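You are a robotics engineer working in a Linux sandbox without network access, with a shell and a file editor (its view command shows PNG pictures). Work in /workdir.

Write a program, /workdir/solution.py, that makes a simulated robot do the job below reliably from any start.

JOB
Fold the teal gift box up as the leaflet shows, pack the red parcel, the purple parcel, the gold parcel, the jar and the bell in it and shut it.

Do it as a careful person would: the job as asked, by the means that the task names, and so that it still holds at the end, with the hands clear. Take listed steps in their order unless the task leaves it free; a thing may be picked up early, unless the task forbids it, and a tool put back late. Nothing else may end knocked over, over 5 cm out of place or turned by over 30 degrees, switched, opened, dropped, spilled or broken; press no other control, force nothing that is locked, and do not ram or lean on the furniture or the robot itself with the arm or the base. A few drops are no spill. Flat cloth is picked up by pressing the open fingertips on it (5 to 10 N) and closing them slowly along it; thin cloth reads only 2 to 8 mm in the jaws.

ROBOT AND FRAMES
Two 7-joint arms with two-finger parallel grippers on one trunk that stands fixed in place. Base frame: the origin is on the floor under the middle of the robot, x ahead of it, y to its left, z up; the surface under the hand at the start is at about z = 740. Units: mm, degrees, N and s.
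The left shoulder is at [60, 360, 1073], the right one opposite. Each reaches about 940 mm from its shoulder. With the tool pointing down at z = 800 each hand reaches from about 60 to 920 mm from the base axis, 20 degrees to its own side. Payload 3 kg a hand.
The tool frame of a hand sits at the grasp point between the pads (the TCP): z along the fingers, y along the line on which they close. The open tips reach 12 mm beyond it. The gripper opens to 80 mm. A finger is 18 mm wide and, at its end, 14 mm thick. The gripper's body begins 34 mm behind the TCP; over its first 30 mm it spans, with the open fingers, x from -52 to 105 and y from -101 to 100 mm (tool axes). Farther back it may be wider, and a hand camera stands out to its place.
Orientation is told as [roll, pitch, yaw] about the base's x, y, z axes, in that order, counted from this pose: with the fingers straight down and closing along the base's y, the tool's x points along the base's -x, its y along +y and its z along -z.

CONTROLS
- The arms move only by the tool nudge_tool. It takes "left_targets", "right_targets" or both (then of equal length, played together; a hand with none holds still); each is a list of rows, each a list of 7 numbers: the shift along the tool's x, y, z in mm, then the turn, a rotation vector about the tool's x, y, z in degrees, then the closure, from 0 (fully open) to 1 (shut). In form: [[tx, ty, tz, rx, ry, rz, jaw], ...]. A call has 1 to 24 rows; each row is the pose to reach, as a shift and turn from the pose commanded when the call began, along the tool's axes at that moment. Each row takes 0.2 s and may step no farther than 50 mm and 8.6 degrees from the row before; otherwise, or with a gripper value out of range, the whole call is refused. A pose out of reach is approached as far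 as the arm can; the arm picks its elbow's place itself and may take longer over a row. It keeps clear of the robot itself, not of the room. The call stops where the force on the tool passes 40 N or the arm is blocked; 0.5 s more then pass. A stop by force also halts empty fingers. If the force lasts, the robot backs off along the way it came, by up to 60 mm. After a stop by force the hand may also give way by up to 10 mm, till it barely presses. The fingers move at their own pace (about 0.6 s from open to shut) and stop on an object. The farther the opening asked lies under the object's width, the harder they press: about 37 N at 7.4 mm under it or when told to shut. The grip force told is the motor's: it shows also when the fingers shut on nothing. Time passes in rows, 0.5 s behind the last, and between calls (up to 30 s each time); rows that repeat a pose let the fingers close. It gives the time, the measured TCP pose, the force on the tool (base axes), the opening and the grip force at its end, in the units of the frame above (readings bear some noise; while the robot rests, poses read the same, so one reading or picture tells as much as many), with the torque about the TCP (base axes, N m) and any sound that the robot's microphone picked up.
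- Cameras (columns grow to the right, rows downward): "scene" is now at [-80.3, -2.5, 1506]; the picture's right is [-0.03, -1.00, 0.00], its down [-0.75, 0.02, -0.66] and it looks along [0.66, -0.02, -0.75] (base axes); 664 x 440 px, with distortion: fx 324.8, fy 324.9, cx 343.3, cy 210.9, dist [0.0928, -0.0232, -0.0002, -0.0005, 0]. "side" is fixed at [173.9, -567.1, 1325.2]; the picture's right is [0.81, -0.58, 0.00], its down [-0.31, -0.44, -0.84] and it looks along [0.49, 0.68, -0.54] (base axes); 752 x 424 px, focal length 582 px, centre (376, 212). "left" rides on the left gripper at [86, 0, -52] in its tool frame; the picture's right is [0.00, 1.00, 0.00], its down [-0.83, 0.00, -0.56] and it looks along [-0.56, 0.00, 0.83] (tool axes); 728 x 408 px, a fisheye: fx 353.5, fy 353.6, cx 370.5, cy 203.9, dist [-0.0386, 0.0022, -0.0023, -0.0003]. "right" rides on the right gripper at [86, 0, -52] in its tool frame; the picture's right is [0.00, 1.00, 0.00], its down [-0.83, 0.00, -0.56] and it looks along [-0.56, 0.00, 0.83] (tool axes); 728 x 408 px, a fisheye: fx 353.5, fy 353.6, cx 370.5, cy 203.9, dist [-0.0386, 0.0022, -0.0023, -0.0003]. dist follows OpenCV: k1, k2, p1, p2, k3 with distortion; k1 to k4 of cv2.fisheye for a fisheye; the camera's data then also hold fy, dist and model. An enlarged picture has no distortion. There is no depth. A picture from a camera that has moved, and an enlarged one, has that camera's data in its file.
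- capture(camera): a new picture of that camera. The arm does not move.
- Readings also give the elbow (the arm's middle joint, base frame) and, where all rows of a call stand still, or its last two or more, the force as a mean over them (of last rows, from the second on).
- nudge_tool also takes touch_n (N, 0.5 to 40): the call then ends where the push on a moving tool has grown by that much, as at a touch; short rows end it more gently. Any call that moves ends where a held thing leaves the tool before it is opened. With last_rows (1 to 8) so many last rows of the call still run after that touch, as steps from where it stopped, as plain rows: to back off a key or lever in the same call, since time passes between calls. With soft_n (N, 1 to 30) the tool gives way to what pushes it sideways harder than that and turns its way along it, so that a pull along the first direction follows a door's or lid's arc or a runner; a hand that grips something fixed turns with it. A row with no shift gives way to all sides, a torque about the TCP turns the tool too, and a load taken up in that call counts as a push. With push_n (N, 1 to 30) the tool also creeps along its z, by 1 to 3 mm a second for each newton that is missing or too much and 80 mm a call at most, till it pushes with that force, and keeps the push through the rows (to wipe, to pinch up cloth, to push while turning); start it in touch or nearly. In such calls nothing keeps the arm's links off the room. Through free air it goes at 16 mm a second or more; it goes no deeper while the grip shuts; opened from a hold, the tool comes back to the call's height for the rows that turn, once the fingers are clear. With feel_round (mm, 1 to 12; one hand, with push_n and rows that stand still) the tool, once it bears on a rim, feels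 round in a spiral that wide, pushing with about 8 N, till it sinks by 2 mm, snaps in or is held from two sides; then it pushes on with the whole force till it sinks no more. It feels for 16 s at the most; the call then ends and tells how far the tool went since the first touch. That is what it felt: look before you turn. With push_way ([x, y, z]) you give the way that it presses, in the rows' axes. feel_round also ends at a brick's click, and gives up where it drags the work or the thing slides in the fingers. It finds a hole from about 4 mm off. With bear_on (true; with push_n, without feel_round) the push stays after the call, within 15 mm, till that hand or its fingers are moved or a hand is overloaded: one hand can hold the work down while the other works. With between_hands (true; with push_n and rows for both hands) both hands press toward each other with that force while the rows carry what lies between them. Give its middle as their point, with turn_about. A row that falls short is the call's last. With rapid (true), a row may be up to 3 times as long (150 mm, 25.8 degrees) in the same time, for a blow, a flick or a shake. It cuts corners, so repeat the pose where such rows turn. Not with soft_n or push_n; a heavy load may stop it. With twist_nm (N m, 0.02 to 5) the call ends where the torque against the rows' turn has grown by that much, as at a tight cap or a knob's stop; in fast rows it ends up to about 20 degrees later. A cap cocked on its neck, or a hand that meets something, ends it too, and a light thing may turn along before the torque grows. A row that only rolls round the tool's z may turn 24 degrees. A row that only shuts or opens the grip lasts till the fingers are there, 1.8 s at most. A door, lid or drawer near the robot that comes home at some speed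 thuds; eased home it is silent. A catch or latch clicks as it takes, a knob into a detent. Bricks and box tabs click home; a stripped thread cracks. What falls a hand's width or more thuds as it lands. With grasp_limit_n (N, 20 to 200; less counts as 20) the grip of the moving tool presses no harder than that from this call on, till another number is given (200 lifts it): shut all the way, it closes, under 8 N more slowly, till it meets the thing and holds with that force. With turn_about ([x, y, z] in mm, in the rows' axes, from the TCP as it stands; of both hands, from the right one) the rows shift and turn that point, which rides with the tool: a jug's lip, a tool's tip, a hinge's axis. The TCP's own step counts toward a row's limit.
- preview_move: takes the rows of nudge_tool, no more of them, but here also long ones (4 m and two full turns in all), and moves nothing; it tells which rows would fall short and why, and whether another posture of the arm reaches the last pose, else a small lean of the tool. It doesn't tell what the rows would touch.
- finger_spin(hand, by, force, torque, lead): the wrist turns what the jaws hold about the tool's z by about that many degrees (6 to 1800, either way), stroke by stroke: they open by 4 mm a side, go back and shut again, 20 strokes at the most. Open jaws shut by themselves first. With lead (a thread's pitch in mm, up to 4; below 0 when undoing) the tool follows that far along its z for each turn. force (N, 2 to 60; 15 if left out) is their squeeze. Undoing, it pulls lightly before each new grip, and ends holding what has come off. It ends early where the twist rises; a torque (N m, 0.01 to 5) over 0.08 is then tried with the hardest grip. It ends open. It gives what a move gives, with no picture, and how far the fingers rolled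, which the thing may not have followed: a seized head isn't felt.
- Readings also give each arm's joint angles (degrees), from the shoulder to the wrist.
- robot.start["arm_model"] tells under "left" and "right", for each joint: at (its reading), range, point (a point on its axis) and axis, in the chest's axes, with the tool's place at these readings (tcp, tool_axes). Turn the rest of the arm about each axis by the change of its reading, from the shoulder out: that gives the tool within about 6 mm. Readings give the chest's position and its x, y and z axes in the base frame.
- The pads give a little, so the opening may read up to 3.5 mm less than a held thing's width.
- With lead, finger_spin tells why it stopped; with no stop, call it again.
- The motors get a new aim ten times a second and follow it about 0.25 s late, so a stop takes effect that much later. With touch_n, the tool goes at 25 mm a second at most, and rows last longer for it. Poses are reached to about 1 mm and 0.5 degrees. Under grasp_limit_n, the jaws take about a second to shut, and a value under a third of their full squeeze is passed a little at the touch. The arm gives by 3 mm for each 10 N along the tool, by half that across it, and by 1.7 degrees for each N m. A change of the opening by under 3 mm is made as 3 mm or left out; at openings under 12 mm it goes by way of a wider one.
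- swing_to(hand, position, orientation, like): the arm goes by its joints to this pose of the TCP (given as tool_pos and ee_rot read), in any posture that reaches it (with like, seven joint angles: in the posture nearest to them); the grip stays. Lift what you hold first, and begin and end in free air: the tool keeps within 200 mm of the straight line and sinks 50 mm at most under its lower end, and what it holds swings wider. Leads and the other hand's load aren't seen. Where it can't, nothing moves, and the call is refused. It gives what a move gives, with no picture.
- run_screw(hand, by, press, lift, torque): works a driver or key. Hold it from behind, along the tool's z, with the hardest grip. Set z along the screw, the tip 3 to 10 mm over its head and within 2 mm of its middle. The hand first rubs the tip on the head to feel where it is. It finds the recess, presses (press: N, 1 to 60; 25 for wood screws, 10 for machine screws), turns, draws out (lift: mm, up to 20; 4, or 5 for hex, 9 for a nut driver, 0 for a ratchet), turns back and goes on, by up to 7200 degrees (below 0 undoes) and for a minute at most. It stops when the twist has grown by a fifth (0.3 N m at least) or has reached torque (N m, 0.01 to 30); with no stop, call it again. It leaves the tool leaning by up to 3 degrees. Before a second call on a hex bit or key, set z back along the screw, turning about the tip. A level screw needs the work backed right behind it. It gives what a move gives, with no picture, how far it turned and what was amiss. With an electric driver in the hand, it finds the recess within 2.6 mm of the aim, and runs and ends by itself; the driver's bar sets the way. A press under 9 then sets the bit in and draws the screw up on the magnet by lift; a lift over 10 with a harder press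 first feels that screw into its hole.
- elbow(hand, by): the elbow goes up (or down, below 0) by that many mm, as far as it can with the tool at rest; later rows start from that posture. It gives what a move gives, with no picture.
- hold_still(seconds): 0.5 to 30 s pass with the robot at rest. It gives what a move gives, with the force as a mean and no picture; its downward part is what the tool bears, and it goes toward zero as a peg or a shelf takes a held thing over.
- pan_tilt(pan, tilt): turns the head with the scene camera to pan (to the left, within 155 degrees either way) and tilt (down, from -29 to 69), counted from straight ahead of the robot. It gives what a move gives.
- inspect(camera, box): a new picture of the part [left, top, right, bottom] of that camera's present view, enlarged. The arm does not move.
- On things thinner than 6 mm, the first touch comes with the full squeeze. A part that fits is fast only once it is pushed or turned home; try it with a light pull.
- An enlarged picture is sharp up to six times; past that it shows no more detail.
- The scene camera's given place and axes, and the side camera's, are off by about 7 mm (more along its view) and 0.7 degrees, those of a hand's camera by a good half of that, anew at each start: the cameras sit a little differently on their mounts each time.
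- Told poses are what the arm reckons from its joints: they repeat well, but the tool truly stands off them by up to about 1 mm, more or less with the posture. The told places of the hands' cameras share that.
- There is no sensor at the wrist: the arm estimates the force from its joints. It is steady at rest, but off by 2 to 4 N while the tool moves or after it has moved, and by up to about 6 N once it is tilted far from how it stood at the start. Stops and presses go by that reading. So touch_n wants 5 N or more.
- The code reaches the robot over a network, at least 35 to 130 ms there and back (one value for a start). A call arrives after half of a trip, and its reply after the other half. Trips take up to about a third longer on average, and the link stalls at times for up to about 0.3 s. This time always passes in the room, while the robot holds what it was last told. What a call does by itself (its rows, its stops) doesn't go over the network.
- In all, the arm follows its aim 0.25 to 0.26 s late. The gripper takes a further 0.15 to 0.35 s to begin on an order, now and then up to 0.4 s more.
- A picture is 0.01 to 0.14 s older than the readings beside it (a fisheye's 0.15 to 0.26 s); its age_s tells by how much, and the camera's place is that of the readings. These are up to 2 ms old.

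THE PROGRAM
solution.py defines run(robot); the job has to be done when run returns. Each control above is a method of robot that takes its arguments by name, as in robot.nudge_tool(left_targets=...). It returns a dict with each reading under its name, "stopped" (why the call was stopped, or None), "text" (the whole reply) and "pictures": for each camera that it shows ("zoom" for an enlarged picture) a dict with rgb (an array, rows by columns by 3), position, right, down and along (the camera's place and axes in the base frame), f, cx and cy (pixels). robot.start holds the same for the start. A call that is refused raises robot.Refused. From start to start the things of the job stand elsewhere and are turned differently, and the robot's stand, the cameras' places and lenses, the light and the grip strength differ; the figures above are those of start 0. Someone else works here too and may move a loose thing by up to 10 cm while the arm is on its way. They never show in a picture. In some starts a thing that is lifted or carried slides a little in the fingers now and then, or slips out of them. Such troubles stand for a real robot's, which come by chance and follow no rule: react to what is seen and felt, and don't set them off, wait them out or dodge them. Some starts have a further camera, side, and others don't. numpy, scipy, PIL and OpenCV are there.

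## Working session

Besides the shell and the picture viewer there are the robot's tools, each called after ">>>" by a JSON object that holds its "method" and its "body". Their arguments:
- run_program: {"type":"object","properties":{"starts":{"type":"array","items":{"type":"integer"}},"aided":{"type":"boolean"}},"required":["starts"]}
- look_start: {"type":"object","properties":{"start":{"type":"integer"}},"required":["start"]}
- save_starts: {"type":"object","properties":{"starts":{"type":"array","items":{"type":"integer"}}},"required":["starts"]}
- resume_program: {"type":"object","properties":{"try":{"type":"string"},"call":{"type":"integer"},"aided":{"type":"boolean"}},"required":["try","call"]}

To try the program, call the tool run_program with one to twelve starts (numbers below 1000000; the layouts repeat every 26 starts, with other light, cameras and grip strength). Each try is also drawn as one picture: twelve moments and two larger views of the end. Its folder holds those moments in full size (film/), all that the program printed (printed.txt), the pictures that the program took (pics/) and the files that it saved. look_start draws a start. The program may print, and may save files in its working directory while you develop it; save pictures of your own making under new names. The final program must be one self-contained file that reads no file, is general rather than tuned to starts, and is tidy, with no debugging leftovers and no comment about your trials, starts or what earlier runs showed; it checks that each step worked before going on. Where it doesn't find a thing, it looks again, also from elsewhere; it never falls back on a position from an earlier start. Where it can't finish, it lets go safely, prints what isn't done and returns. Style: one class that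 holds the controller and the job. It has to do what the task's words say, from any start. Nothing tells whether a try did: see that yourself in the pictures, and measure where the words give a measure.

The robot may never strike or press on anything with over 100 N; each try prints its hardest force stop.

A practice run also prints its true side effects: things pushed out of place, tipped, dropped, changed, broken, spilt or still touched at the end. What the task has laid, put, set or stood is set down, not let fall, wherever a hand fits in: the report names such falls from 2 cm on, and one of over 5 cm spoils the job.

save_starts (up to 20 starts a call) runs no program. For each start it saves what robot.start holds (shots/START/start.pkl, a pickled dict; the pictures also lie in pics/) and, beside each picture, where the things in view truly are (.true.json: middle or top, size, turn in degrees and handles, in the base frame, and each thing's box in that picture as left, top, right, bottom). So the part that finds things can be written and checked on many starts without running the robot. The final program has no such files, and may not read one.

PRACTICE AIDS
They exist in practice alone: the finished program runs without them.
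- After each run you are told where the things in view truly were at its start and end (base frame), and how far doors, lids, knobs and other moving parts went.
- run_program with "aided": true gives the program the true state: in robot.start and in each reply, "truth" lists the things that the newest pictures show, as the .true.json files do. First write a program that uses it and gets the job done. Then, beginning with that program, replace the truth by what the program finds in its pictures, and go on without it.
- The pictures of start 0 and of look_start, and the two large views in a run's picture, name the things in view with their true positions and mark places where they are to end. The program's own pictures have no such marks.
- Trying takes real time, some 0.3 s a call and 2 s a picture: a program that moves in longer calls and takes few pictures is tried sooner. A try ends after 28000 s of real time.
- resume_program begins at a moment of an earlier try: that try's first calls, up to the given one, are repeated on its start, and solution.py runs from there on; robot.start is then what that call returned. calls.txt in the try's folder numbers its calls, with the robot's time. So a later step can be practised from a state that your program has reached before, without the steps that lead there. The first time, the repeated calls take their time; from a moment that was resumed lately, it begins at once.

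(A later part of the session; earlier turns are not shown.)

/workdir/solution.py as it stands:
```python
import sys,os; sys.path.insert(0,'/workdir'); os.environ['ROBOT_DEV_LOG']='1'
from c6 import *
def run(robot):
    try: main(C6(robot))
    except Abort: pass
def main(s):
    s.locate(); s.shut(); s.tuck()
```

```bash
cd /workdir && cat c4.py c5.py c6.py runs/050_start0/solution.py mock.py arm.py
```

```text
from c2 import *
U=V(1,0,0); PIN=0
def frame(z,x): return np.array([x,np.cross(z,x),z]).T
class C4(C2):
    def lidframe(s,b,c=0):
        t=V(0,cos(b+c),sin(b+c)); n=V(0,-t[2],t[1]); H=V(0,74.2,1.5)+45.1*V(0,cos(b),sin(b))
        return (lambda u,v:H+(v-119.3)*t+u*U),t,n
    def grip(s,H,e,n,k,a,p,r,w,off=0):
        """hand along a panel that is hinged at H (flat along e, folding toward n), leaning by p toward k"""
        d=e*cos(a)+n*sin(a); m=n*cos(a)-e*sin(a)
        return s.at(H+d*r+m*off,frame(-(d*cos(p)+k*sin(p)),s.cam*(k*cos(p)-d*sin(p))),w,(0,0,12))
    def back(s,x,ur=60,ul=-80,p=55,b0=56,tilt=42):
        RR=s.T(180,-8); s.cam=-1; E=V(0,-75.5,0)
        def tipped(pose,f):
            M=s.B@turn(U,f)@s.B.T; o=s.W(*E); return (o+M@(pose[0]-o)+UP*min(f,14)*1.5,M@pose[1],pose[2])
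        s.wall=wall=lambda z,w:s.at((ur,-70.6,z),RR,w,(0,0,12))
        def G(b,a,w,r=19,off=0,p=p):
            P,t,n=s.lidframe(b); return s.grip(P(ul,257.5),t,n,-U,a,p,r,w,off)
        s.go('right',wall(14,30),wall(12,0),wall(12,0)); s.show('pinch',['right'])
        s.o[0]=x
        s.go('right',*[tipped(wall(12,0),f) for f in np.linspace(0,tilt,11)[1:]]); s.show('up',['right'])
        s.go('left',s.at((-250,150,250),s.T(150,0),80),tipped(G(0,0,80,75),tilt),tipped(G(0,0,80),tilt),*[tipped(G(0,0,0),tilt)]*3); s.show('flap',['left'])
        fs=np.linspace(tilt,0,11)[1:]
        s.move(right=[tipped(wall(12-(f==0),0),f) for f in fs],left=[tipped(G((tilt-f)*1.3,0,0),f) for f in fs]); s.show('down')
        s.go('left',*[G(b,0,0) for b in np.linspace(tilt*1.3,94,8)[1:]]); s.show('94',['left'])
        s.call('hold_still',seconds=3)
        s.go('left',*[G(b,0,0) for b in np.linspace(94,b0,7)[1:]]); s.show('rest',['left'])
    def Gf(s,b,a,w,r=19,off=0,p=55,ul=-80):
        s.cam=-1; P,t,n=s.lidframe(b); return s.grip(P(ul,257.5),t,n,-U,a,p,r,w,off)
    def Gw(s,sg,b,a,w,r=17,off=0,p=30):
        v=200-PIN*(r==17)*(w in(0,70)); p-=6
        s.cam=-1; P,t,n=s.lidframe(b); return s.grip(P(sg*116.4,v),sg*U,n,t,a,p,r,w,off)
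    def flap(s,b=56,b1=72,top=108):
        G=s.Gf
        s.go('left',*[G(b,a,0) for a in np.linspace(0,top,16)[1:]]); s.show('turned',['left'])
        s.call('hold_still',seconds=3)
        s.go('left',*[G(b,a,0) for a in np.linspace(top,62,7)[1:]],G((b+b1)/2,62,0),G(b1,62,0)); s.show('back',['left'])
        s.go('right',s.wall(11,40),s.wall(11,40),up(s.wall(11,40),70)); s.show('off',['right'])
    def wing(s,sg,b=72,w=0,top=108):
        h=HAND[sg]; G=lambda *a:s.Gw(sg,b,*a)
        s.go(h,up(G(0,70,90),40),G(0,70,55),G(0,70),*[G(0,0)]*3); s.show('pinched',[h])
        if sg>0: s.hemflap(b)
        s.go(h,*[G(a,0) for a in np.linspace(0,top,15)[1:]]); s.show('turned',[h])
        s.call('hold_still',seconds=2)
        s.go(h,*[G(a,0) for a in np.linspace(top,62,7)[1:]],G(62,30),G(62,30,52),G(30,38,52,0),G(0,38,40,0)); s.show('over',[h])
        s.hem(h,G,w)
    def hem(s,h,G,w):
        s.go(h,*[G(0,38,r,0) for r in (25,18,11,4,-2)]); s.show('90',[h])
        s.go(h,G(0,25,-2,2),G(0,25,-2,6),G(0,25,-3,10),*[G(0,25,r,10) for r in (-9,-16,-23)]); s.show('in',[h])
        s.go(h,G(0,w,-23,9),G(0,w,-23,max(w/2-1.5,4)),G(0,w,-23,max(w/2-1.5,1.5)),soft=True); s.show(f'hem g{s.g(h)}',[h])
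    def hemflap(s,b=62,ul=-55):
        h='left'; G=lambda a,w,r=19,off=0,p=35,ul=ul:s.Gf(b,a,w,r,off,p,ul)
        s.go(h,G(62,30,19,0,55,-80),G(62,30,52,0,55,-80),G(33,38,56,0,45,-65),G(0,38,42,0)); s.show('over',[h])
        s.hem(h,G,0)
        s.unflap=[G(0,30,-22,10),G(0,42,-15,15),G(0,42,0,15),G(0,42,45,15)]
    def unwing(s,sg,b):
        G=lambda *a:s.Gw(sg,b,*a)
        return [G(0,30,-22,12),G(0,40,-12,17),G(0,40,0,17),G(0,40,45,17),up(G(0,40,70,17),50)]
    def shut(s,b0=38,ul=-50,ur=80):
        RR=s.T(180,-38); RL=s.T(0,-12); sy=np.sign(RL[1,1]); ax=-RR[:,2]
        wall=lambda back,w:s.at(V(ur,-70.6,29)+UP*back,RR,w,(0,0,12))
        s.go('right',wall(70,36),wall(25,36),wall(0,36),wall(0,0),wall(0,0)); s.show('hold',['right'])
        s.setbox(525,s.o[1],-90); s.go('right',up(wall(0,0),3),wall(0,0),step=10)
        def push(th,out=0,b=90):
            b=min(th,b); P,t,n=s.lidframe(b,th-b)
            p=P(ul,259)-n*1.5+V(0,out,-11) if th<90 else P(ul,246)-n*(1.5+out)
            return s.at(p,RL,80,(0,sy*40,12))
        s.go('left',up(push(b0,18),90),push(b0,18),push(b0,5),*[push(a) for a in np.linspace(b0,86,8)]); s.show('86')
        s.go('left',*[push(a) for a in np.linspace(93,130,6)]); s.show('130'); s.look((0,20,70),200)
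        s.go('right',wall(0,30),wall(0,30),wall(25,30),s.at((130,-110,75),RR,30),s.at((150,-170,140),s.T(180,-20),30),s.at((150,-300,300),s.T(150,0),30)); s.show('off',['right'])
        for a in (140,150,160,166,172,178,181):
            s.go('left',push(a-2),push(a)); s.show(f'{a}',['left'])
            if a==160: s.look((0,20,40),160)
            if s.F('left')[2]>20: break
        s.look((0,20,40),160)
        s.call('hold_still',seconds=3)
        s.go('left',up(push(180),6),up(push(180),12)); s.show('rel',['left']); s.look((0,20,40),160)
        s.go('left',up(push(180),25),up(push(180),40),step=4); s.show('rel',['left']); s.look((0,20,40),160)
from c4 import *
class C5(C4):
    def pick(s,*a):
        for i in range(3):
            try: return s.pick1(*a)
            except Abort: pass
    def pick1(s,name,wid,z,wc,yaw=None):
        h='right'; t=s.truth[name]; c=V(*t['centre'][:2],740)
        if yaw is None: yaw=(t['yaw']-45+90)%180-90+45
        R=Rz(yaw)@R0; P=lambda dz,w:(c+UP*(dz+12),R,J(w))
        s.go(h,P(110,wid+24),P(45,wid+24),P(z,wid+24),P(z,wid+6),P(z,wid+6))
        s.go(h,P(z,wc),P(z,wc),P(z,wc)); s.show(f'{name} g{s.g(h)}',[h]); s.go(h,P(z+8,wc),P(z+70,wc)); s.wc=wc
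        s.show(f'{name} g{s.g(h)}',[h])
    def items(s): print('   ',' '.join(f"{k[:3]}{s.loc(s.truth[k]['centre'])}y{(s.truth[k]['yaw']-s.yaw)%180:.0f}" for k in ('red parcel','purple parcel','gold parcel','jar','bell') if k in s.truth))
    def put(s,u,v,psi,wid,z,via=()):
        h='right'; R=s.T(psi); P=lambda u,dz,w=s.wc,v=v:s.at((u,v,z+3+dz),R,w,(0,0,12)); u0=via[0] if via else u
        s.go(h,P(250,70,v=-10),P(u0,70,v=-10),P(u0,40),P(u0,25),P(u0,12),P(u0,3))
        if via: s.go(h,*[P(x,3) for x in via],step=6); s.show(f'pushed g{s.g(h)}',[h]); s.locate(); s.go(h,P(u,3),step=12)
        s.go(h,P(u,0),P(u,-.5)); s.show(f'down g{s.g(h)}',[h])
        d=-np.sign(u)*1.5*(abs(u)>50)
        s.go(h,P(u+d,0,wid+5),P(u+d,0,wid+5),P(u+d,0,wid+5),P(u+d,20,wid+5),P(u+d,70,wid+5),P(250,90,wid+5,-10)); s.show('put',[h]); s.locate(); s.items()
    def pack(s):
        s.pick('red parcel',50,19,46); s.put(-72,6,90,50,19)
        s.pick('purple parcel',50,19,46); s.put(-4,6,90,50,19)
        s.pick('gold parcel',50,19,46); s.put(73,6,90,50,19,(65,35.5))
        s.pick('jar',41,17,37,90); s.put(22,-19,180,41,17)
        s.pick('bell',12,26,3,90); s.put(22,30,180,14,26)
    def shut(s,b0=38,ul=-10,ur=92):
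        RR=s.T(180,-42); RL=s.T(0,-12); sy=np.sign(RL[1,1]); ax=-RR[:,2]
        wall=lambda back,w:s.at(V(ur,-70.6,33)+UP*back,RR,w,(0,0,12))
        s.go('right',wall(70,22),wall(25,22),wall(0,22),wall(0,0),wall(0,0),grasp_limit_n=200); s.show('hold',['right'])
        s.setbox(525,s.o[1],-90); s.go('right',wall(0,0),step=10)
        def push(th,out=0,b=90):
            b=min(th,b); P,t,n=s.lidframe(b,th-b)
            p=P(ul,259)-n*1.5+V(0,out,-13) if th<90 else P(ul,241)-n*(1.5+out)
            return s.at(p,RL,80,(0,sy*40,12))
        s.go('left',up(push(b0,18),90),push(b0,18),push(b0,5),*[push(a) for a in np.linspace(b0,86,8)]); s.show('86')
        s.go('left',*[push(a) for a in np.linspace(92,108,4)]); s.show('108'); s.call('capture',camera='scene')
        s.go('right',wall(0,20),wall(0,20),wall(0,20)); s.show('open')
        s.go('right',s.at((ur+25,-70.6,62),RR,20,(0,0,12)),s.at((220,-110,110),RR,20),s.at((330,-110,200),s.T(150,0),30)); s.show('off',['right'])
        for a in (120,135,150,160,166,172,178,181):
            s.go('left',push(a-2),push(a),step=10); s.show(f'{a}',['left'])
            if a in(160,172): s.call('capture',camera='left')
            if s.F('left')[2]>18: return
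        s.call('capture',camera='left')
        s.call('hold_still',seconds=3)
        s.go('left',up(push(180),6),up(push(180),12)); s.show('rel',['left']); s.call('capture',camera='left')
        s.go('left',up(push(180),25),up(push(180),40),step=4); s.show('rel',['left']); s.call('capture',camera='left')
    def wingpinch(s,sg,b):
        h=HAND[sg]; G=lambda *a:s.Gw(sg,b,*a)
        s.go(h,up(G(0,70,90),40),G(0,70,55),G(0,70),*[G(0,0)]*3); s.show('pinched',[h])
    def wingfold(s,sg,b,w=0,top=108):
        h=HAND[sg]; G=lambda *a:s.Gw(sg,b,*a)
        s.go(h,*[G(a,0) for a in np.linspace(0,top,15)[1:]]); s.show('turned',[h])
        s.call('hold_still',seconds=2)
        s.go(h,*[G(a,0) for a in np.linspace(top,62,7)[1:]],G(62,30),G(62,30,52),G(30,38,52,0),G(0,38,40,0)); s.show('over',[h])
        s.hem(h,G,w)
    def lid(s,x=460,b=59,b2=54):
        s.back(x,b0=b); s.flap(b,b)
        s.go('right',s.at((220,0,180),s.T(150,-20),70))
        s.wingpinch(1,b); s.hemflap(b); s.call('hold_still',seconds=5)
        s.go('left',*s.unflap); s.show('rel')
        s.move(left=[s.at((-230,150,260),s.T(60,0),70)],right=[s.Gw(1,b2,0,0)])
        s.wingpinch(-1,b2); s.wingfold(-1,b2); s.wingfold(1,b2,14); s.call('hold_still',seconds=4)
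        s.go('right',*s.unwing(1,b2)); s.show('rel')
        s.go('left',s.Gw(-1,45,0,0,-23,1.5),*s.unwing(-1,45)); s.show('rel'); s.locate()
from c5 import *
class C6(C5):
    def wingturn(s,sg,b,top=94):
        h=HAND[sg]; G=lambda *a:s.Gw(sg,b,*a)
        s.go(h,*[G(a,0) for a in np.linspace(0,top,13)[1:]]); s.show('turned',[h])
        s.call('hold_still',seconds=3)
    def lid(s,x=485,b=49,rest=53,top=94):
        s.back(x,b0=59); s.flap(59,b)
        s.go('right',s.at((220,0,180),s.T(150,-20),70))
        s.wingpinch(1,b); s.wingturn(1,b); s.go('right',*[s.Gw(1,b,a,0) for a in np.linspace(top,rest,6)[1:]]); s.show('rest')
        s.go('left',s.Gf(b,62,30),s.Gf(b,62,30),s.Gf(b,62,30,60),s.at((-230,150,260),s.T(60,0),70)); s.show('rel')
        s.wingpinch(-1,b); s.wingturn(-1,b)
        G=lambda *a:s.Gw(-1,b,*a)
        s.go('left',G(top-8,0),G(top-16,0),G(top-16,50),G(top-16,50),G(top-16,50,60),s.at((-250,100,280),s.T(20,0),70)); s.show('rel')
        s.go('right',*[s.Gw(1,*x) for x in ((45,rest,0),(45,rest,30),(45,rest,30),(45,rest,30,70))]); s.show('rel'); s.locate()
    def corner(s,sg,th,a,out=0,lift=0,dl=25,e=9,t0=98):
        """wing's free edge on the outer pad, inner fingertip on the lid"""
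        dl=min(dl,170-th); P,t,n=s.lidframe(90,th-90); deep=34.5*sin(a)-1.5*cos(a); k=e*cos(dl)+9*sin(dl)-3
        rho=np.degrees(np.arctan2(k,80)+np.arcsin((deep+1.5)/np.hypot(k,80)))
        R=turn(t,-sg*rho)@turn(U,th-180+dl)@s.T(90); sy=np.sign(R[0,1]*sg)
        p=P(sg*(116.4+34.5*cos(a)+1.5*sin(a)+out),119.3+t0)+n*(deep-lift)
        return s.at(p,R,80,(0,sy*40,12-e))
    def shut(s,b0=39,ul=-30,T0=129,pitch=22):
        RR=turn(U,pitch)@s.T(90); RL=turn(U,-35)@s.T(0,-15); sy=np.sign(RL[1,1])
        stop=lambda out,z=30:s.at((ul+10,-75.5-out,z),RR,80,(8.5*np.sign(RR[1,0]),0,12))
        s.go('right',s.at((150,-130,150),s.T(130,0),80),stop(25,100),stop(15),stop(1)); s.show('stop',['right'])
        def push(th,out=0,b=90):
            b=min(th,b); P,t,n=s.lidframe(b,th-b)
            return s.at(P(ul,246)-n*(1.5+out+max(0,12*sin(55-th))),RL,80,(0,sy*40,12))
        s.go('left',up(push(b0,20),90),push(b0,20),push(b0,5),*[push(a) for a in np.linspace(b0,86,8)]); s.show('86')
        s.go('left',*[push(a) for a in np.linspace(92,T0+1,8)]); s.show('130')
        s.go('right',stop(12),stop(35,45),s.at((230,-110,110),s.T(100),80),s.at((240,40,170),s.T(90),80)); s.show('off')
        C=s.corner
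        s.go('right',C(1,T0,52,45,45),C(1,T0,52,10,25),C(1,T0,52,6,5),C(1,T0,52,6,0)); s.show('corner')
        s.go('left',push(T0,12),up(push(T0,15),40),s.at((-200,70,230),s.T(60,0),80)); s.show('L off')
        s.go('left',C(-1,T0,52,45,45),C(-1,T0,52,10,25),C(-1,T0,52,6,5),C(-1,T0,52,6,0)); s.show('corner'); s.call('capture',camera='scene')
        def both(*a,**k):
            s.move(left=[C(-1,*x) for x in a],right=[C(1,*x) for x in a],**k)
            if abs(s.loc(s.truth['teal gift box']['centre'])[1])>25: s.show('slid'); raise Abort()
        both((T0,52,0),(T0,58,-1),(T0,66,-1.5),(T0,74,-2),(T0,82,-2),(T0+1,89,-2)); s.show('89')
        both(*[(th,89,-2) for th in (133,136,139,142,145,148)],(148,89,4),(148,89,13),(150,89,24),(154,89,24),(157,89,24)); s.show('157')
        s.go('right',C(1,156,89,24,10),C(1,156,89,50,60)); s.show('free'); s.locate()
    def tuck(s,D=26,w=50,T=157,G=268,u=25):
        RL=turn(U,-37)@s.T(-90); sy=np.sign(s.T(180)[1,1]); C=s.corner
        stop=lambda out,z=42:s.at((u-10,75.7+out,z),RL,80,(8.5*np.sign(-RL[1,0]),0,12))
        def P(th,g,c=0,lift=0,rho=11):
            F=s.lidframe(90,th-90)[0](u,257.5)
            return s.at(F+D*V(0,cos(g),sin(g))+1.5*V(0,sin(g),-cos(g))+V(0,c,lift),turn(U,rho)@s.T(180,-6),w,(0,-sy*w/2,12))
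        s.go('right',s.at((150,-40,190),s.T(150,0),w),P(T,T+60,-8,70,6),P(T,T+60,-8,25,6),P(T,T+60,-7,6,6),P(T,T+60,-6,0,6)); s.show('hold')
        s.go('left',C(-1,156,89,24,10),C(-1,156,89,60,60),s.at((-190,130,150),s.T(0,-10),80),stop(70,90),stop(14),stop(1)); s.show('ready')
        def two(*a):
            if s.move(left=[stop(-x[2]*.6) for x in a],right=[P(*x) for x in a],soft=True)['stopped']: two(a[-1])
        two((T,T+60,0,0,7),(T,226,1,0,8),(T,235,2,0,9)); s.show('235')
        two((T,245,3,0,10),(T+.5,255,4)); s.show('255')
        two((T+1,262,5),(T+2,G,5)); s.show('270'); s.look((0,-40,50),160)
        two((162,G,5),(164,G,5)); s.show('164')
        two((166,G,4.5),(167.5,G,4)); s.show('168')
        p,R,_=P(167.5,G,4)[:3]; tipo=p+R@V(0,-sy*w/2,12)
        s.move(left=[stop(-2)]*3,right=[(p,R,0.)]*3,soft=True); s.show('open')
        Q=lambda rho,z,v=-74:s.at((u,v,z),turn(U,rho)@s.T(180,-6),80,(0,-sy*40,12))
        s.move(left=[stop(-1)]*5,right=[Q(9,51),Q(5,52),Q(1,53),Q(-3,54),Q(-7,55)],soft=True); s.show('home')
        s.call('hold_still',seconds=3); s.show('held')
        s.go('right',Q(-7,60),Q(-5,70),Q(0,110)); s.show('R off')
        s.go('left',stop(8),stop(30,120)); s.show('L off')
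        s.call('hold_still',seconds=20); s.show('end'); s.look((0,0,30),200)
import sys,os; sys.path.insert(0,'/workdir'); os.environ['ROBOT_DEV_LOG']='1'
from c2 import *
def run(robot):
    try: main(C2(robot))
    except Abort: pass
def main(s):
    s.locate(); s.jaw['right']=J(37); h='right'
    s.rise('left',90); s.go('left',s.at((-220,60,140),s.T(0),80))
    P=lambda w,z,wc=None,t=0,lean=0,u=30:s.at((u,-75.5+w/2,z),turn((1,0,0),t)@s.T(180,lean),w if wc is None else wc,(0,0,12))
    def show(t): s.show(f'{t} g{s.g(h)}',[h]); print([l for l in s.last['text'].split('\n') if 'click' in l or 'ound' in l])
    s.go(h,P(37,21),P(33,17,30),P(30,14),P(27,13,23),P(24,12,23),P(23,12)); show('23')
< truncated lines 221-288 >
...om_matrix(R@Rt.T).as_rotvec()*0.3]
            n=np.linalg.norm(e)
            if n<3e-4: break
            J=np.vstack([np.cross(A,t-P).T/1000,A.T*0.3]); e*=min(1,0.04/n)
            Ji=J.T@np.linalg.inv(J@J.T+1e-4*np.eye(6))
            dq=Ji@e
            if pull: dq+=(np.eye(7)-Ji@J)@(home-q)*pull*min(1,n/0.04)
            q=np.clip(q+dq,s.rng[:,0],s.rng[:,1])
        return q,n*1000
    def rods(s,q,inward):
        t,R,P,A=s.fk(q); W=P[4]; f=A[4]*np.sign(A[4]@(W-P[3])); sd=A[5]*inward; z=R[:,2]; x=R[:,0]; y=R[:,1]
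        return [(P[0],P[2],65),(P[3]-55*A[3],P[3]+55*A[3],60),(W-350*f,W-190*f,58),(W-180*f+55*sd,W+95*sd,38),(W-5*sd,W+80*sd,52),(W,t-207*z,52),
                (t-250*z,t-150*z,47),(t-128*z-55*y,t-128*z+55*y,42),(t-62*z-78*y,t-62*z+78*y,30),(t-92*z-75*y,t-92*z+75*y,33),
                (t-60*z+90*x,t-100*z+30*x,22),(t-60*z-36*x,t-60*z-36*x,25),(t-10*z-48*y,t-10*z+48*y,20)]
def balls(rods):
    C=[];r=[]
    for a,b,q in rods:
        n=int(np.linalg.norm(b-a)/25)+2; C.append(np.linspace(a,b,n)); r+=[q]*n
    return np.vstack(C),np.array(r)
def gap(A,B):
    return (np.linalg.norm(A[0][:,None]-B[0][None],axis=2)-A[1][:,None]-B[1][None]).min()
```

```bash
cd /workdir && cat runs/050_start0/solution.py; echo ------; cat mock.py; echo ------; cat arm.py | head -30; echo -----; cat fold.py | head -40; cat tools/build.py; cat q m
```

```text
import sys,os; sys.path.insert(0,'/workdir'); os.environ['ROBOT_DEV_LOG']='1'
from c2 import *
def run(robot):
    try: main(C2(robot))
    except Abort: pass
def main(s):
    s.locate(); s.jaw['right']=J(37); h='right'
    s.rise('left',90); s.go('left',s.at((-220,60,140),s.T(0),80))
    P=lambda w,z,wc=None,t=0,lean=0,u=30:s.at((u,-75.5+w/2,z),turn((1,0,0),t)@s.T(180,lean),w if wc is None else wc,(0,0,12))
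    def show(t): s.show(f'{t} g{s.g(h)}',[h]); print([l for l in s.last['text'].split('\n') if 'click' in l or 'ound' in l])
    s.go(h,P(37,21),P(33,17,30),P(30,14),P(27,13,23),P(24,12,23),P(23,12)); show('23')
    s.go(h,P(20,12,0),P(18,12,0),P(18,12,0),P(18,12,0),grasp_limit_n=20); show('lim20')
    w=s.wd(h)
    s.go(h,P(w,15,0),P(w-1,18,0)); show('lift')
    for t in (12,-12,12,-12,0):
        if s.wd(h)<11: break
        s.go(h,P(s.wd(h),14,0,t),turn=6); show(f't{t}')
    if s.wd(h)>11:
        s.go(h,P(w,12,s.wd(h)+1),P(w-3,12,0),P(w-5,12,0),P(10,12,0),grasp_limit_n=200); show('full')
    s.go(h,P(10,12,6.5),P(10,12,6.5),grasp_limit_n=200); show('ease')
    s.go(h,P(10,2,6.5),step=2); show('down')
    s.go(h,P(10,4,6.5,0,8),P(10,4,6.5,0,14),P(10,1,6.5,0,16),turn=3,step=2,soft=True); show('palm')
    s.go(h,P(10,5,12.5,0,14)); show('12')
    s.go(h,P(10,12,30,0,0)); show('open'); s.look((0,-70,20),120)
------
"""Kinematic stand-in for the robot: reports reach, joint margins and arm-arm gap."""
from arm import *
import copy,builtins
class Refused(Exception): pass
class Mock:
    Refused=Refused
    def __init__(s,n=0,state=None,quiet=False):
        s.start=pickle.load(open(f'/workdir/shots/{n}/start.pkl','rb')); st=state or s.start
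        s.arm={h:Arm(s.start['arm_model'][h],np.array(s.start['chest position'])) for h in ('left','right')}
        s.q={h:np.radians(st[h+'_joint angles']) for h in s.arm}; s.w={h:st[h+'_gripper_width'] for h in s.arm}
        s.cmd={h:(np.array(st[h+'_tool_pos']),rot(st[h+'_ee_rot'])) for h in s.arm}; s.t=0; s.log=[]; s.quiet=quiet; s.tag=''
        s.start={**s.start,**s.read()}
    def read(s):
        r={'stopped':None,'text':'','time_s':round(s.t,1),'pictures':{}}
        for h in s.arm:
            r.update({h+'_tool_pos':list(s.cmd[h][0]),h+'_ee_rot':list(rpy_of(s.cmd[h][1])),h+'_wrist_force':[0,0,12.],h+'_moment':[0,0,0],h+'_gripper_width':max(2.4,s.w[h]),h+'_grip_force':20.,h+'_joint angles':list(np.degrees(s.q[h])),h+'_elbow':list(s.arm[h].fk(s.q[h])[2][3])})
        return r
    def gap(s): return gap(balls(s.arm['left'].rods(s.q['left'],IN['left'])),balls(s.arm['right'].rods(s.q['right'],IN['right'])))
    def nudge_tool(s,left_targets=None,right_targets=None,**k):
        T={h:t for h,t in (('left',left_targets),('right',right_targets)) if t}; c0=dict(s.cmd); g=999; err=0; lim=(999,''); dq=0
        for i in range(len(next(iter(T.values())))):
            for h,t in T.items():
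                p0,R0_=c0[h]; p=p0+R0_@np.array(t[i][:3]); R=R0_@Rot.from_rotvec(t[i][3:6],degrees=True).as_matrix()
                q,e=s.arm[h].ik(s.q[h],p,R); dq=max(dq,np.degrees(abs(q-s.q[h])).max()); s.q[h]=q; s.cmd[h]=(p,R); s.w[h]=80*(1-t[i][6]); err=max(err,e)
                m=np.degrees(np.minimum(q-s.arm[h].rng[:,0],s.arm[h].rng[:,1]-q)); lim=min(lim,(round(m.min()),f'{h[0]}j{m.argmin()+1}'))
            g=min(g,s.gap()); s.t+=.2
        s.t+=.6; s.log.append((s.tag,round(g),round(err),lim,round(dq)))
        if not s.quiet: builtins.print(f'   mock {len(s.log)} {"".join(h[0] for h in T)} gap {g:.0f} err {err:.0f} lim {lim} dq {dq:.0f}')
        return s.read()
    def __getattr__(s,n): return lambda **k:s.read()
IN={'left':-1,'right':1}
def state(run,i):
    f=open(run+'/trace.pkl','rb'); L=[]
    try:
        while 1: L.append(pickle.load(f))
    except EOFError: pass
    return L[i-1][2]
------
from lib import *
class Arm:
    def __init__(s,m,chest):
        s.at=np.radians(m['at']); s.rng=np.radians(m['range']); s.pt=np.array(m['point'])+chest; s.ax=np.array(m['axis']); s.ax/=np.linalg.norm(s.ax,axis=1)[:,None]
        s.tcp=np.array(m['tcp'])+chest; s.R=Rot.from_matrix(np.array(m['tool_axes']).T).as_matrix()
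        s.K=[np.array([[0,-a[2],a[1]],[a[2],0,-a[0]],[-a[1],a[0],0]]) for a in s.ax]
    def fk(s,q):
        R=np.eye(3); t=np.zeros(3); P=[]; A=[]
        for i in range(7):
            P.append(R@s.pt[i]+t); A.append(R@s.ax[i]); d=q[i]-s.at[i]; K=s.K[i]
            Ri=np.eye(3)+np.sin(d)*K+(1-np.cos(d))*K@K
            t=t+R@(s.pt[i]-Ri@s.pt[i]); R=R@Ri
        return R@s.tcp+t,R@s.R,np.array(P),np.array(A)
    def ik(s,q,p,R,pull=0.0,home=None):
        q=q.copy()
        for it in range(200):
            t,Rt,P,A=s.fk(q)
            e=np.r_[(p-t)/1000,Rot.from_matrix(R@Rt.T).as_rotvec()*0.3]
            n=np.linalg.norm(e)
            if n<3e-4: break
            J=np.vstack([np.cross(A,t-P).T/1000,A.T*0.3]); e*=min(1,0.04/n)
            Ji=J.T@np.linalg.inv(J@J.T+1e-4*np.eye(6))
            dq=Ji@e
            if pull: dq+=(np.eye(7)-Ji@J)@(home-q)*pull*min(1,n/0.04)
            q=np.clip(q+dq,s.rng[:,0],s.rng[:,1])
        return q,n*1000
    def rods(s,q,inward):
        t,R,P,A=s.fk(q); W=P[4]; f=A[4]*np.sign(A[4]@(W-P[3])); sd=A[5]*inward; z=R[:,2]; x=R[:,0]; y=R[:,1]
        return [(P[0],P[2],65),(P[3]-55*A[3],P[3]+55*A[3],60),(W-350*f,W-190*f,58),(W-180*f+55*sd,W+95*sd,38),(W-5*sd,W+80*sd,52),(W,t-207*z,52),
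                (t-250*z,t-150*z,47),(t-128*z-55*y,t-128*z+55*y,42),(t-62*z-78*y,t-62*z+78*y,30),(t-92*z-75*y,t-92*z+75*y,33),
-----
from prim import *
L=44.5
class Job2(Job):
    def wd(s,h): return s.last[h+'_gripper_width']
    def move(s,**k):
        r=super().move(**k)
        if 'short' in r['text']:
            print('  SHORT',[l for l in r['text'].split('\n') if 'short' in l][0][:200])
            for h in ('left','right'):
                if k.get(h) and np.linalg.norm(s.pos(h)-s.cmd[h][0])>12: s.sync(h)
        return r
    def look(s,p=(0,0,20),size=260,cam='side'):
        if not hasattr(s,'pics'): s.pics=pickle.load(open('/workdir/shots/0/start.pkl','rb'))['pictures']
        s.zoom(cam,s.W(*p),size)
    def rock(s,h,sg,D=9,P=24):
        H=V(sg*121.5,0,0); e=V(sg,0,0); ax=np.cross(UP,e); R1=s.T(-90); sy=np.sign(R1[:,1]@e)
        def inner(z,w,phi,wc): return s.at(H-e*D+UP*z,turn(ax,-phi)@R1,wc,(0,-sy*(w/2+9),12))
        def show(t): print('  ',t,s.tip(h,(0,sy*s.wd(h)/2,12)),s.tip(h,(0,-sy*(s.wd(h)/2+9),12)),f"{np.degrees(np.arcsin(sy*s.R(h)[2,1])):.1f} F{s.B.T@s.F(h)} w{s.wd(h)} g{s.g(h)}",s.angles())
        w=L+3+D-9
        s.go(h,*[inner(z,w,-2,w) for z in (70,30,12,7,5,3.5,2,0,-2)]); show('touch')
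        zt=s.tip(h,(0,-sy*(w/2+9),12))[2]; k=np.clip(s.F(h)[2]/(zt+2),1.8,3); zi=zt-P/k
        wc=w-3.2
        s.go(h,inner(zi,w,-2,w),inner(zi,w,-2,wc),step=3); show(f'press k{k:.1f}')
        for i in range(4):
            if s.g(h)>11: break
            wc-=3.2; s.go(h,(None,None,J(wc))); show('sq')
        w=s.wd(h)+2
        s.go(h,*[inner(zi,w,phi,wc) for phi in (2,6,10,14,18,22,22,22,22,22)]); show('rocked'); ok=s.g(h)>3
        s.go(h,inner(zi,w,14,wc),inner(zi,w,7,wc),inner(3,w,6,w+6),inner(6,w,6,w+6),inner(12,w,6,w+6),inner(70,w,0,w+6)); show('rel')
        return ok
    def sides(s,a0=12,top=142,w=50):
        def push(sg,a,out=0):
            c=min(5,1.75/sin(min(a,90)))-out
            if a<90: r,z=L*cos(a)+1.5*sin(a),max(3,1.5+L*sin(a)-1.5*cos(a)-7-a/45)
            else: r,z=(L-9)*cos(a)+1.5*sin(a),1.5+(L-9)*sin(a)-1.5*cos(a)
            if a>90: z-=c*sin(a-90); c*=cos(a-90)
            R=turn((0,sg,0),2)@s.T(-90*sg,-10*min(1,max(0,a-a0)/50))
            return s.at((sg*(121.5+r-c),sg*50,z),R,w,(0,w/2*np.sign(R[0,1]*sg),12))
        up=lambda p,dz:(p[0]+UP*dz,*p[1:])
        both=lambda f:s.move(left=f(1),right=f(-1))
import glob
open('/workdir/final.py','w').write(''.join(open(f).read() for f in sorted(glob.glob('/workdir/src/*.py'))))
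#!/bin/bash
# logs of all starts of the last run: ./q [width] [grep pattern]
n=$(ls /workdir/runs | tail -1 | cut -d_ -f1); date +%T
for d in /workdir/runs/${n}_*; do echo "== $(basename $d)"; grep -E "${2:-.}" $d/log.txt 2>/dev/null | sed 's/  */ /g; s/\.0\([],]\)/\1/g' | cut -c1-${1:-220}; tail -3 $d/printed.txt | cut -c1-200; done
#!/usr/bin/env python3
# montage of last run's pictures: ./m [run-offset|dir] pattern cols width [indices]
import sys,glob,cv2,numpy as np,os
a=sys.argv[1:]
d=sorted(glob.glob('/workdir/runs/*'))[-int(a[0])] if a[0].isdigit() else a[0]
fs=sorted(glob.glob(d+'/pics/'+a[1]+'.png')) or sorted(glob.glob(d+'/'+a[1]+'.png'))
cols=int(a[2]); w=int(a[3])
if len(a)>4: fs=eval('np.array(fs)['+a[4]+']').tolist()
ims=[]
for f in fs:
    i=cv2.imread(f); h=int(w*0.58); s=min(w/i.shape[1],h/i.shape[0]); i=cv2.resize(i,None,fx=s,fy=s,interpolation=cv2.INTER_AREA)
    c=np.zeros((h,w,3),np.uint8); c[:i.shape[0],:i.shape[1]]=i[:h,:w]; cv2.putText(c,os.path.basename(f)[:-4],(4,14),0,.5,(0,255,255),1); ims.append(c)
while len(ims)%cols: ims.append(ims[0]*0)
cv2.imwrite('/workdir/view/m.png',np.vstack([np.hstack(ims[i:i+cols]) for i in range(0,len(ims),cols)])); print(d,len(fs))
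```

```bash
cd /workdir && for r in 045 047 048 060 064 073; do echo "== $r"; cat runs/${r}_start0/solution.py; done; ls runs | tail -20; ls runs/073_start0; cat /tmp/v1.py | head -40
```

```text
== 045
import sys,os; sys.path.insert(0,'/workdir'); os.environ['ROBOT_DEV_LOG']='1'
from c2 import *
def run(robot):
    try: main(C2(robot))
    except Abort: pass
def main(s):
    s.locate(); s.cmd['left']=(s.pos('left')-UP*6,s.R('left')); s.jaw['left']=J(50); s.jaw['right']=1
    s.ear(1,-1); s.locate(); s.ear(1,1); s.locate()
    s.rise('left',70); s.go('left',s.at((-170,0,110),s.T(90),0))
    s.press('right',55,0,180); s.locate()
    s.side('left',-1,s.ang('left side'),-20); s.locate()
    s.ear(-1,1); s.locate(); s.ear(-1,-1); s.locate(); s.look()
    s.rise('right',100); s.sync('right')
    s.move(right=[s.at((120,-150,130),s.T(180),80)],left=[s.at((-80,30,120),s.T(-60),40)]); s.locate()
    s.press('left',-55,40,-60,lean=0,w=40); s.locate()
    s.front(); s.locate(); s.roll(); s.look()
== 047
import sys,os; sys.path.insert(0,'/workdir'); os.environ['ROBOT_DEV_LOG']='1'
from c2 import *
def run(robot):
    try: main(C2(robot))
    except Abort: pass
def main(s):
    s.setbox(480,186,-91)
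    s.move(right=[s.at((120,-150,130),s.T(180),80)],left=[s.at((-80,30,120),s.T(0),80)]); s.locate()
    s.press('left',-55,82,0,lean=-10,w=80,depth=8); s.locate()
    s.front(30,lean=-14); s.locate(); s.roll(30,lean=-14); s.look()
== 048
import sys,os; sys.path.insert(0,'/workdir'); os.environ['ROBOT_DEV_LOG']='1'
from c2 import *
def run(robot):
    try: main(C2(robot))
    except Abort: pass
def main(s):
    s.locate(); s.cmd['left']=(s.pos('left')-UP*6,s.R('left')); s.jaw['left']=J(50)
    s.side('right',1,59,-20); s.locate()
    s.ear(1,-1); s.locate(); s.ear(1,1); s.locate()
    s.rise('left',70); s.go('left',s.at((-170,0,110),s.T(90),0))
    s.press('right',55,0,180); s.locate()
    s.side('left',-1,59,-20); s.locate()
    s.ear(-1,1); s.locate(); s.ear(-1,-1); s.locate(); s.look()
    s.rise('right',100); s.sync('right')
    s.move(right=[s.at((120,-150,130),s.T(180),80)],left=[s.at((-80,30,120),s.T(0),80)]); s.locate()
    s.press('left',-55,82,0,lean=-10,w=80,depth=8); s.locate()
    s.front(30,lean=-14); s.locate(); s.look((0,-70,20),120); s.roll(30,lean=-14); s.look()
== 060
import sys,os; sys.path.insert(0,'/workdir'); os.environ['ROBOT_DEV_LOG']='1'
from c5 import *
def run(robot):
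    try: main(C5(robot))
    except Abort: pass
def main(s):
    s.locate(); s.cam=-1
    s.move(left=[s.at((-330,60,260),s.T(0,0),80)],right=[(V(560,-100,960),Rz(0)@R0,0)])
    s.pack(); s.call('capture',camera='scene')
    s.move(left=[s.at((-150,200,260),s.T(0,-15),80)],right=[s.at((220,-70,150),s.T(180,-40),36)])
    s.shut()
== 064
import sys,os; sys.path.insert(0,'/workdir'); os.environ['ROBOT_DEV_LOG']='1'
from c6 import *
def run(robot):
    try: main(C6(robot))
    except Abort: pass
def main(s):
    s.locate(); s.lid()
    s.move(left=[s.at((-330,60,260),s.T(0,0),80)],right=[(V(560,-100,960),Rz(0)@R0,0)]); s.locate()
    s.pack(); s.call('capture',camera='scene')
    s.move(left=[s.at((-150,200,260),s.T(0,-15),80)],right=[s.at((220,-70,150),s.T(180,-40),36)]); s.show('staged')
== 073
import sys,os; sys.path.insert(0,'/workdir'); os.environ['ROBOT_DEV_LOG']='1'
from c6 import *
def run(robot):
    try: main(C6(robot))
    except Abort: pass
def main(s):
    s.locate(); s.shut(); s.tuck()
054_start0
055_start0
056_start0
057_start0
058_start0
059_start0
060_start0
061_start0
062_start0
063_start0
064_start0
065_start0
066_start0
067_start0
068_start0
069_start0
070_start0
071_start0
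072_start0
073_start0
calls.txt
film
film.png
log.txt
pics
printed.txt
solution.py
trace.pkl
import sys; sys.path.insert(0,'/workdir')
from final import *
import pickle,json,time,glob
np.set_printoptions(precision=1,suppress=True,linewidth=200)
GiftBoxJob.measured=lambda s,h:None
class R: pass
def draw(j,view):
    im=view['rgb'][:,:,::-1].copy(); idx,P,ac=j.edges(view,j.frames(j.place,j.angle)); g=j.offsets(view,P,ac,3)
    for p,e in zip(j.project(view,P),g): cv2.circle(im,tuple(int(x) for x in p),1,(0,0,255) if np.isnan(e) else (0,255,0) if abs(e)<1 else (0,255,255),-1)
    return im
if __name__=='__main__':
  for n in range(0,26,2):
    r=R(); r.start=pickle.load(open(f'/workdir/shots/{n}/start.pkl','rb')); j=GiftBoxJob(r)
    T={t['name']:t for f in glob.glob(f'/workdir/shots/{n}/pics/*.true.json') for t in json.load(open(f))['things']}; b=T['teal gift box']
    vs=[j.as_view(c,r.start['pictures'][c]) for c in ('scene','left','right')]
    t=time.time(); tr=vec(*b['centre'][:2],b['yaw'])
    j.search_box(vs[0],[tr+(20,-20,8)]); c=j.place-tr; t1=time.time()
    f=j.fit(vs,[],[24,18,12,8,6,4,3,3],True)
    print(n,'coarse',c,'fine',j.place-tr,f,*j.mount.values(),f'{t1-t:.2f} {time.time()-t1:.2f}')
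    if n==0: cv2.imwrite('/workdir/view/m.png',np.vstack([cv2.resize(draw(j,v),(1092,612)) for v in vs[:2]]))
```

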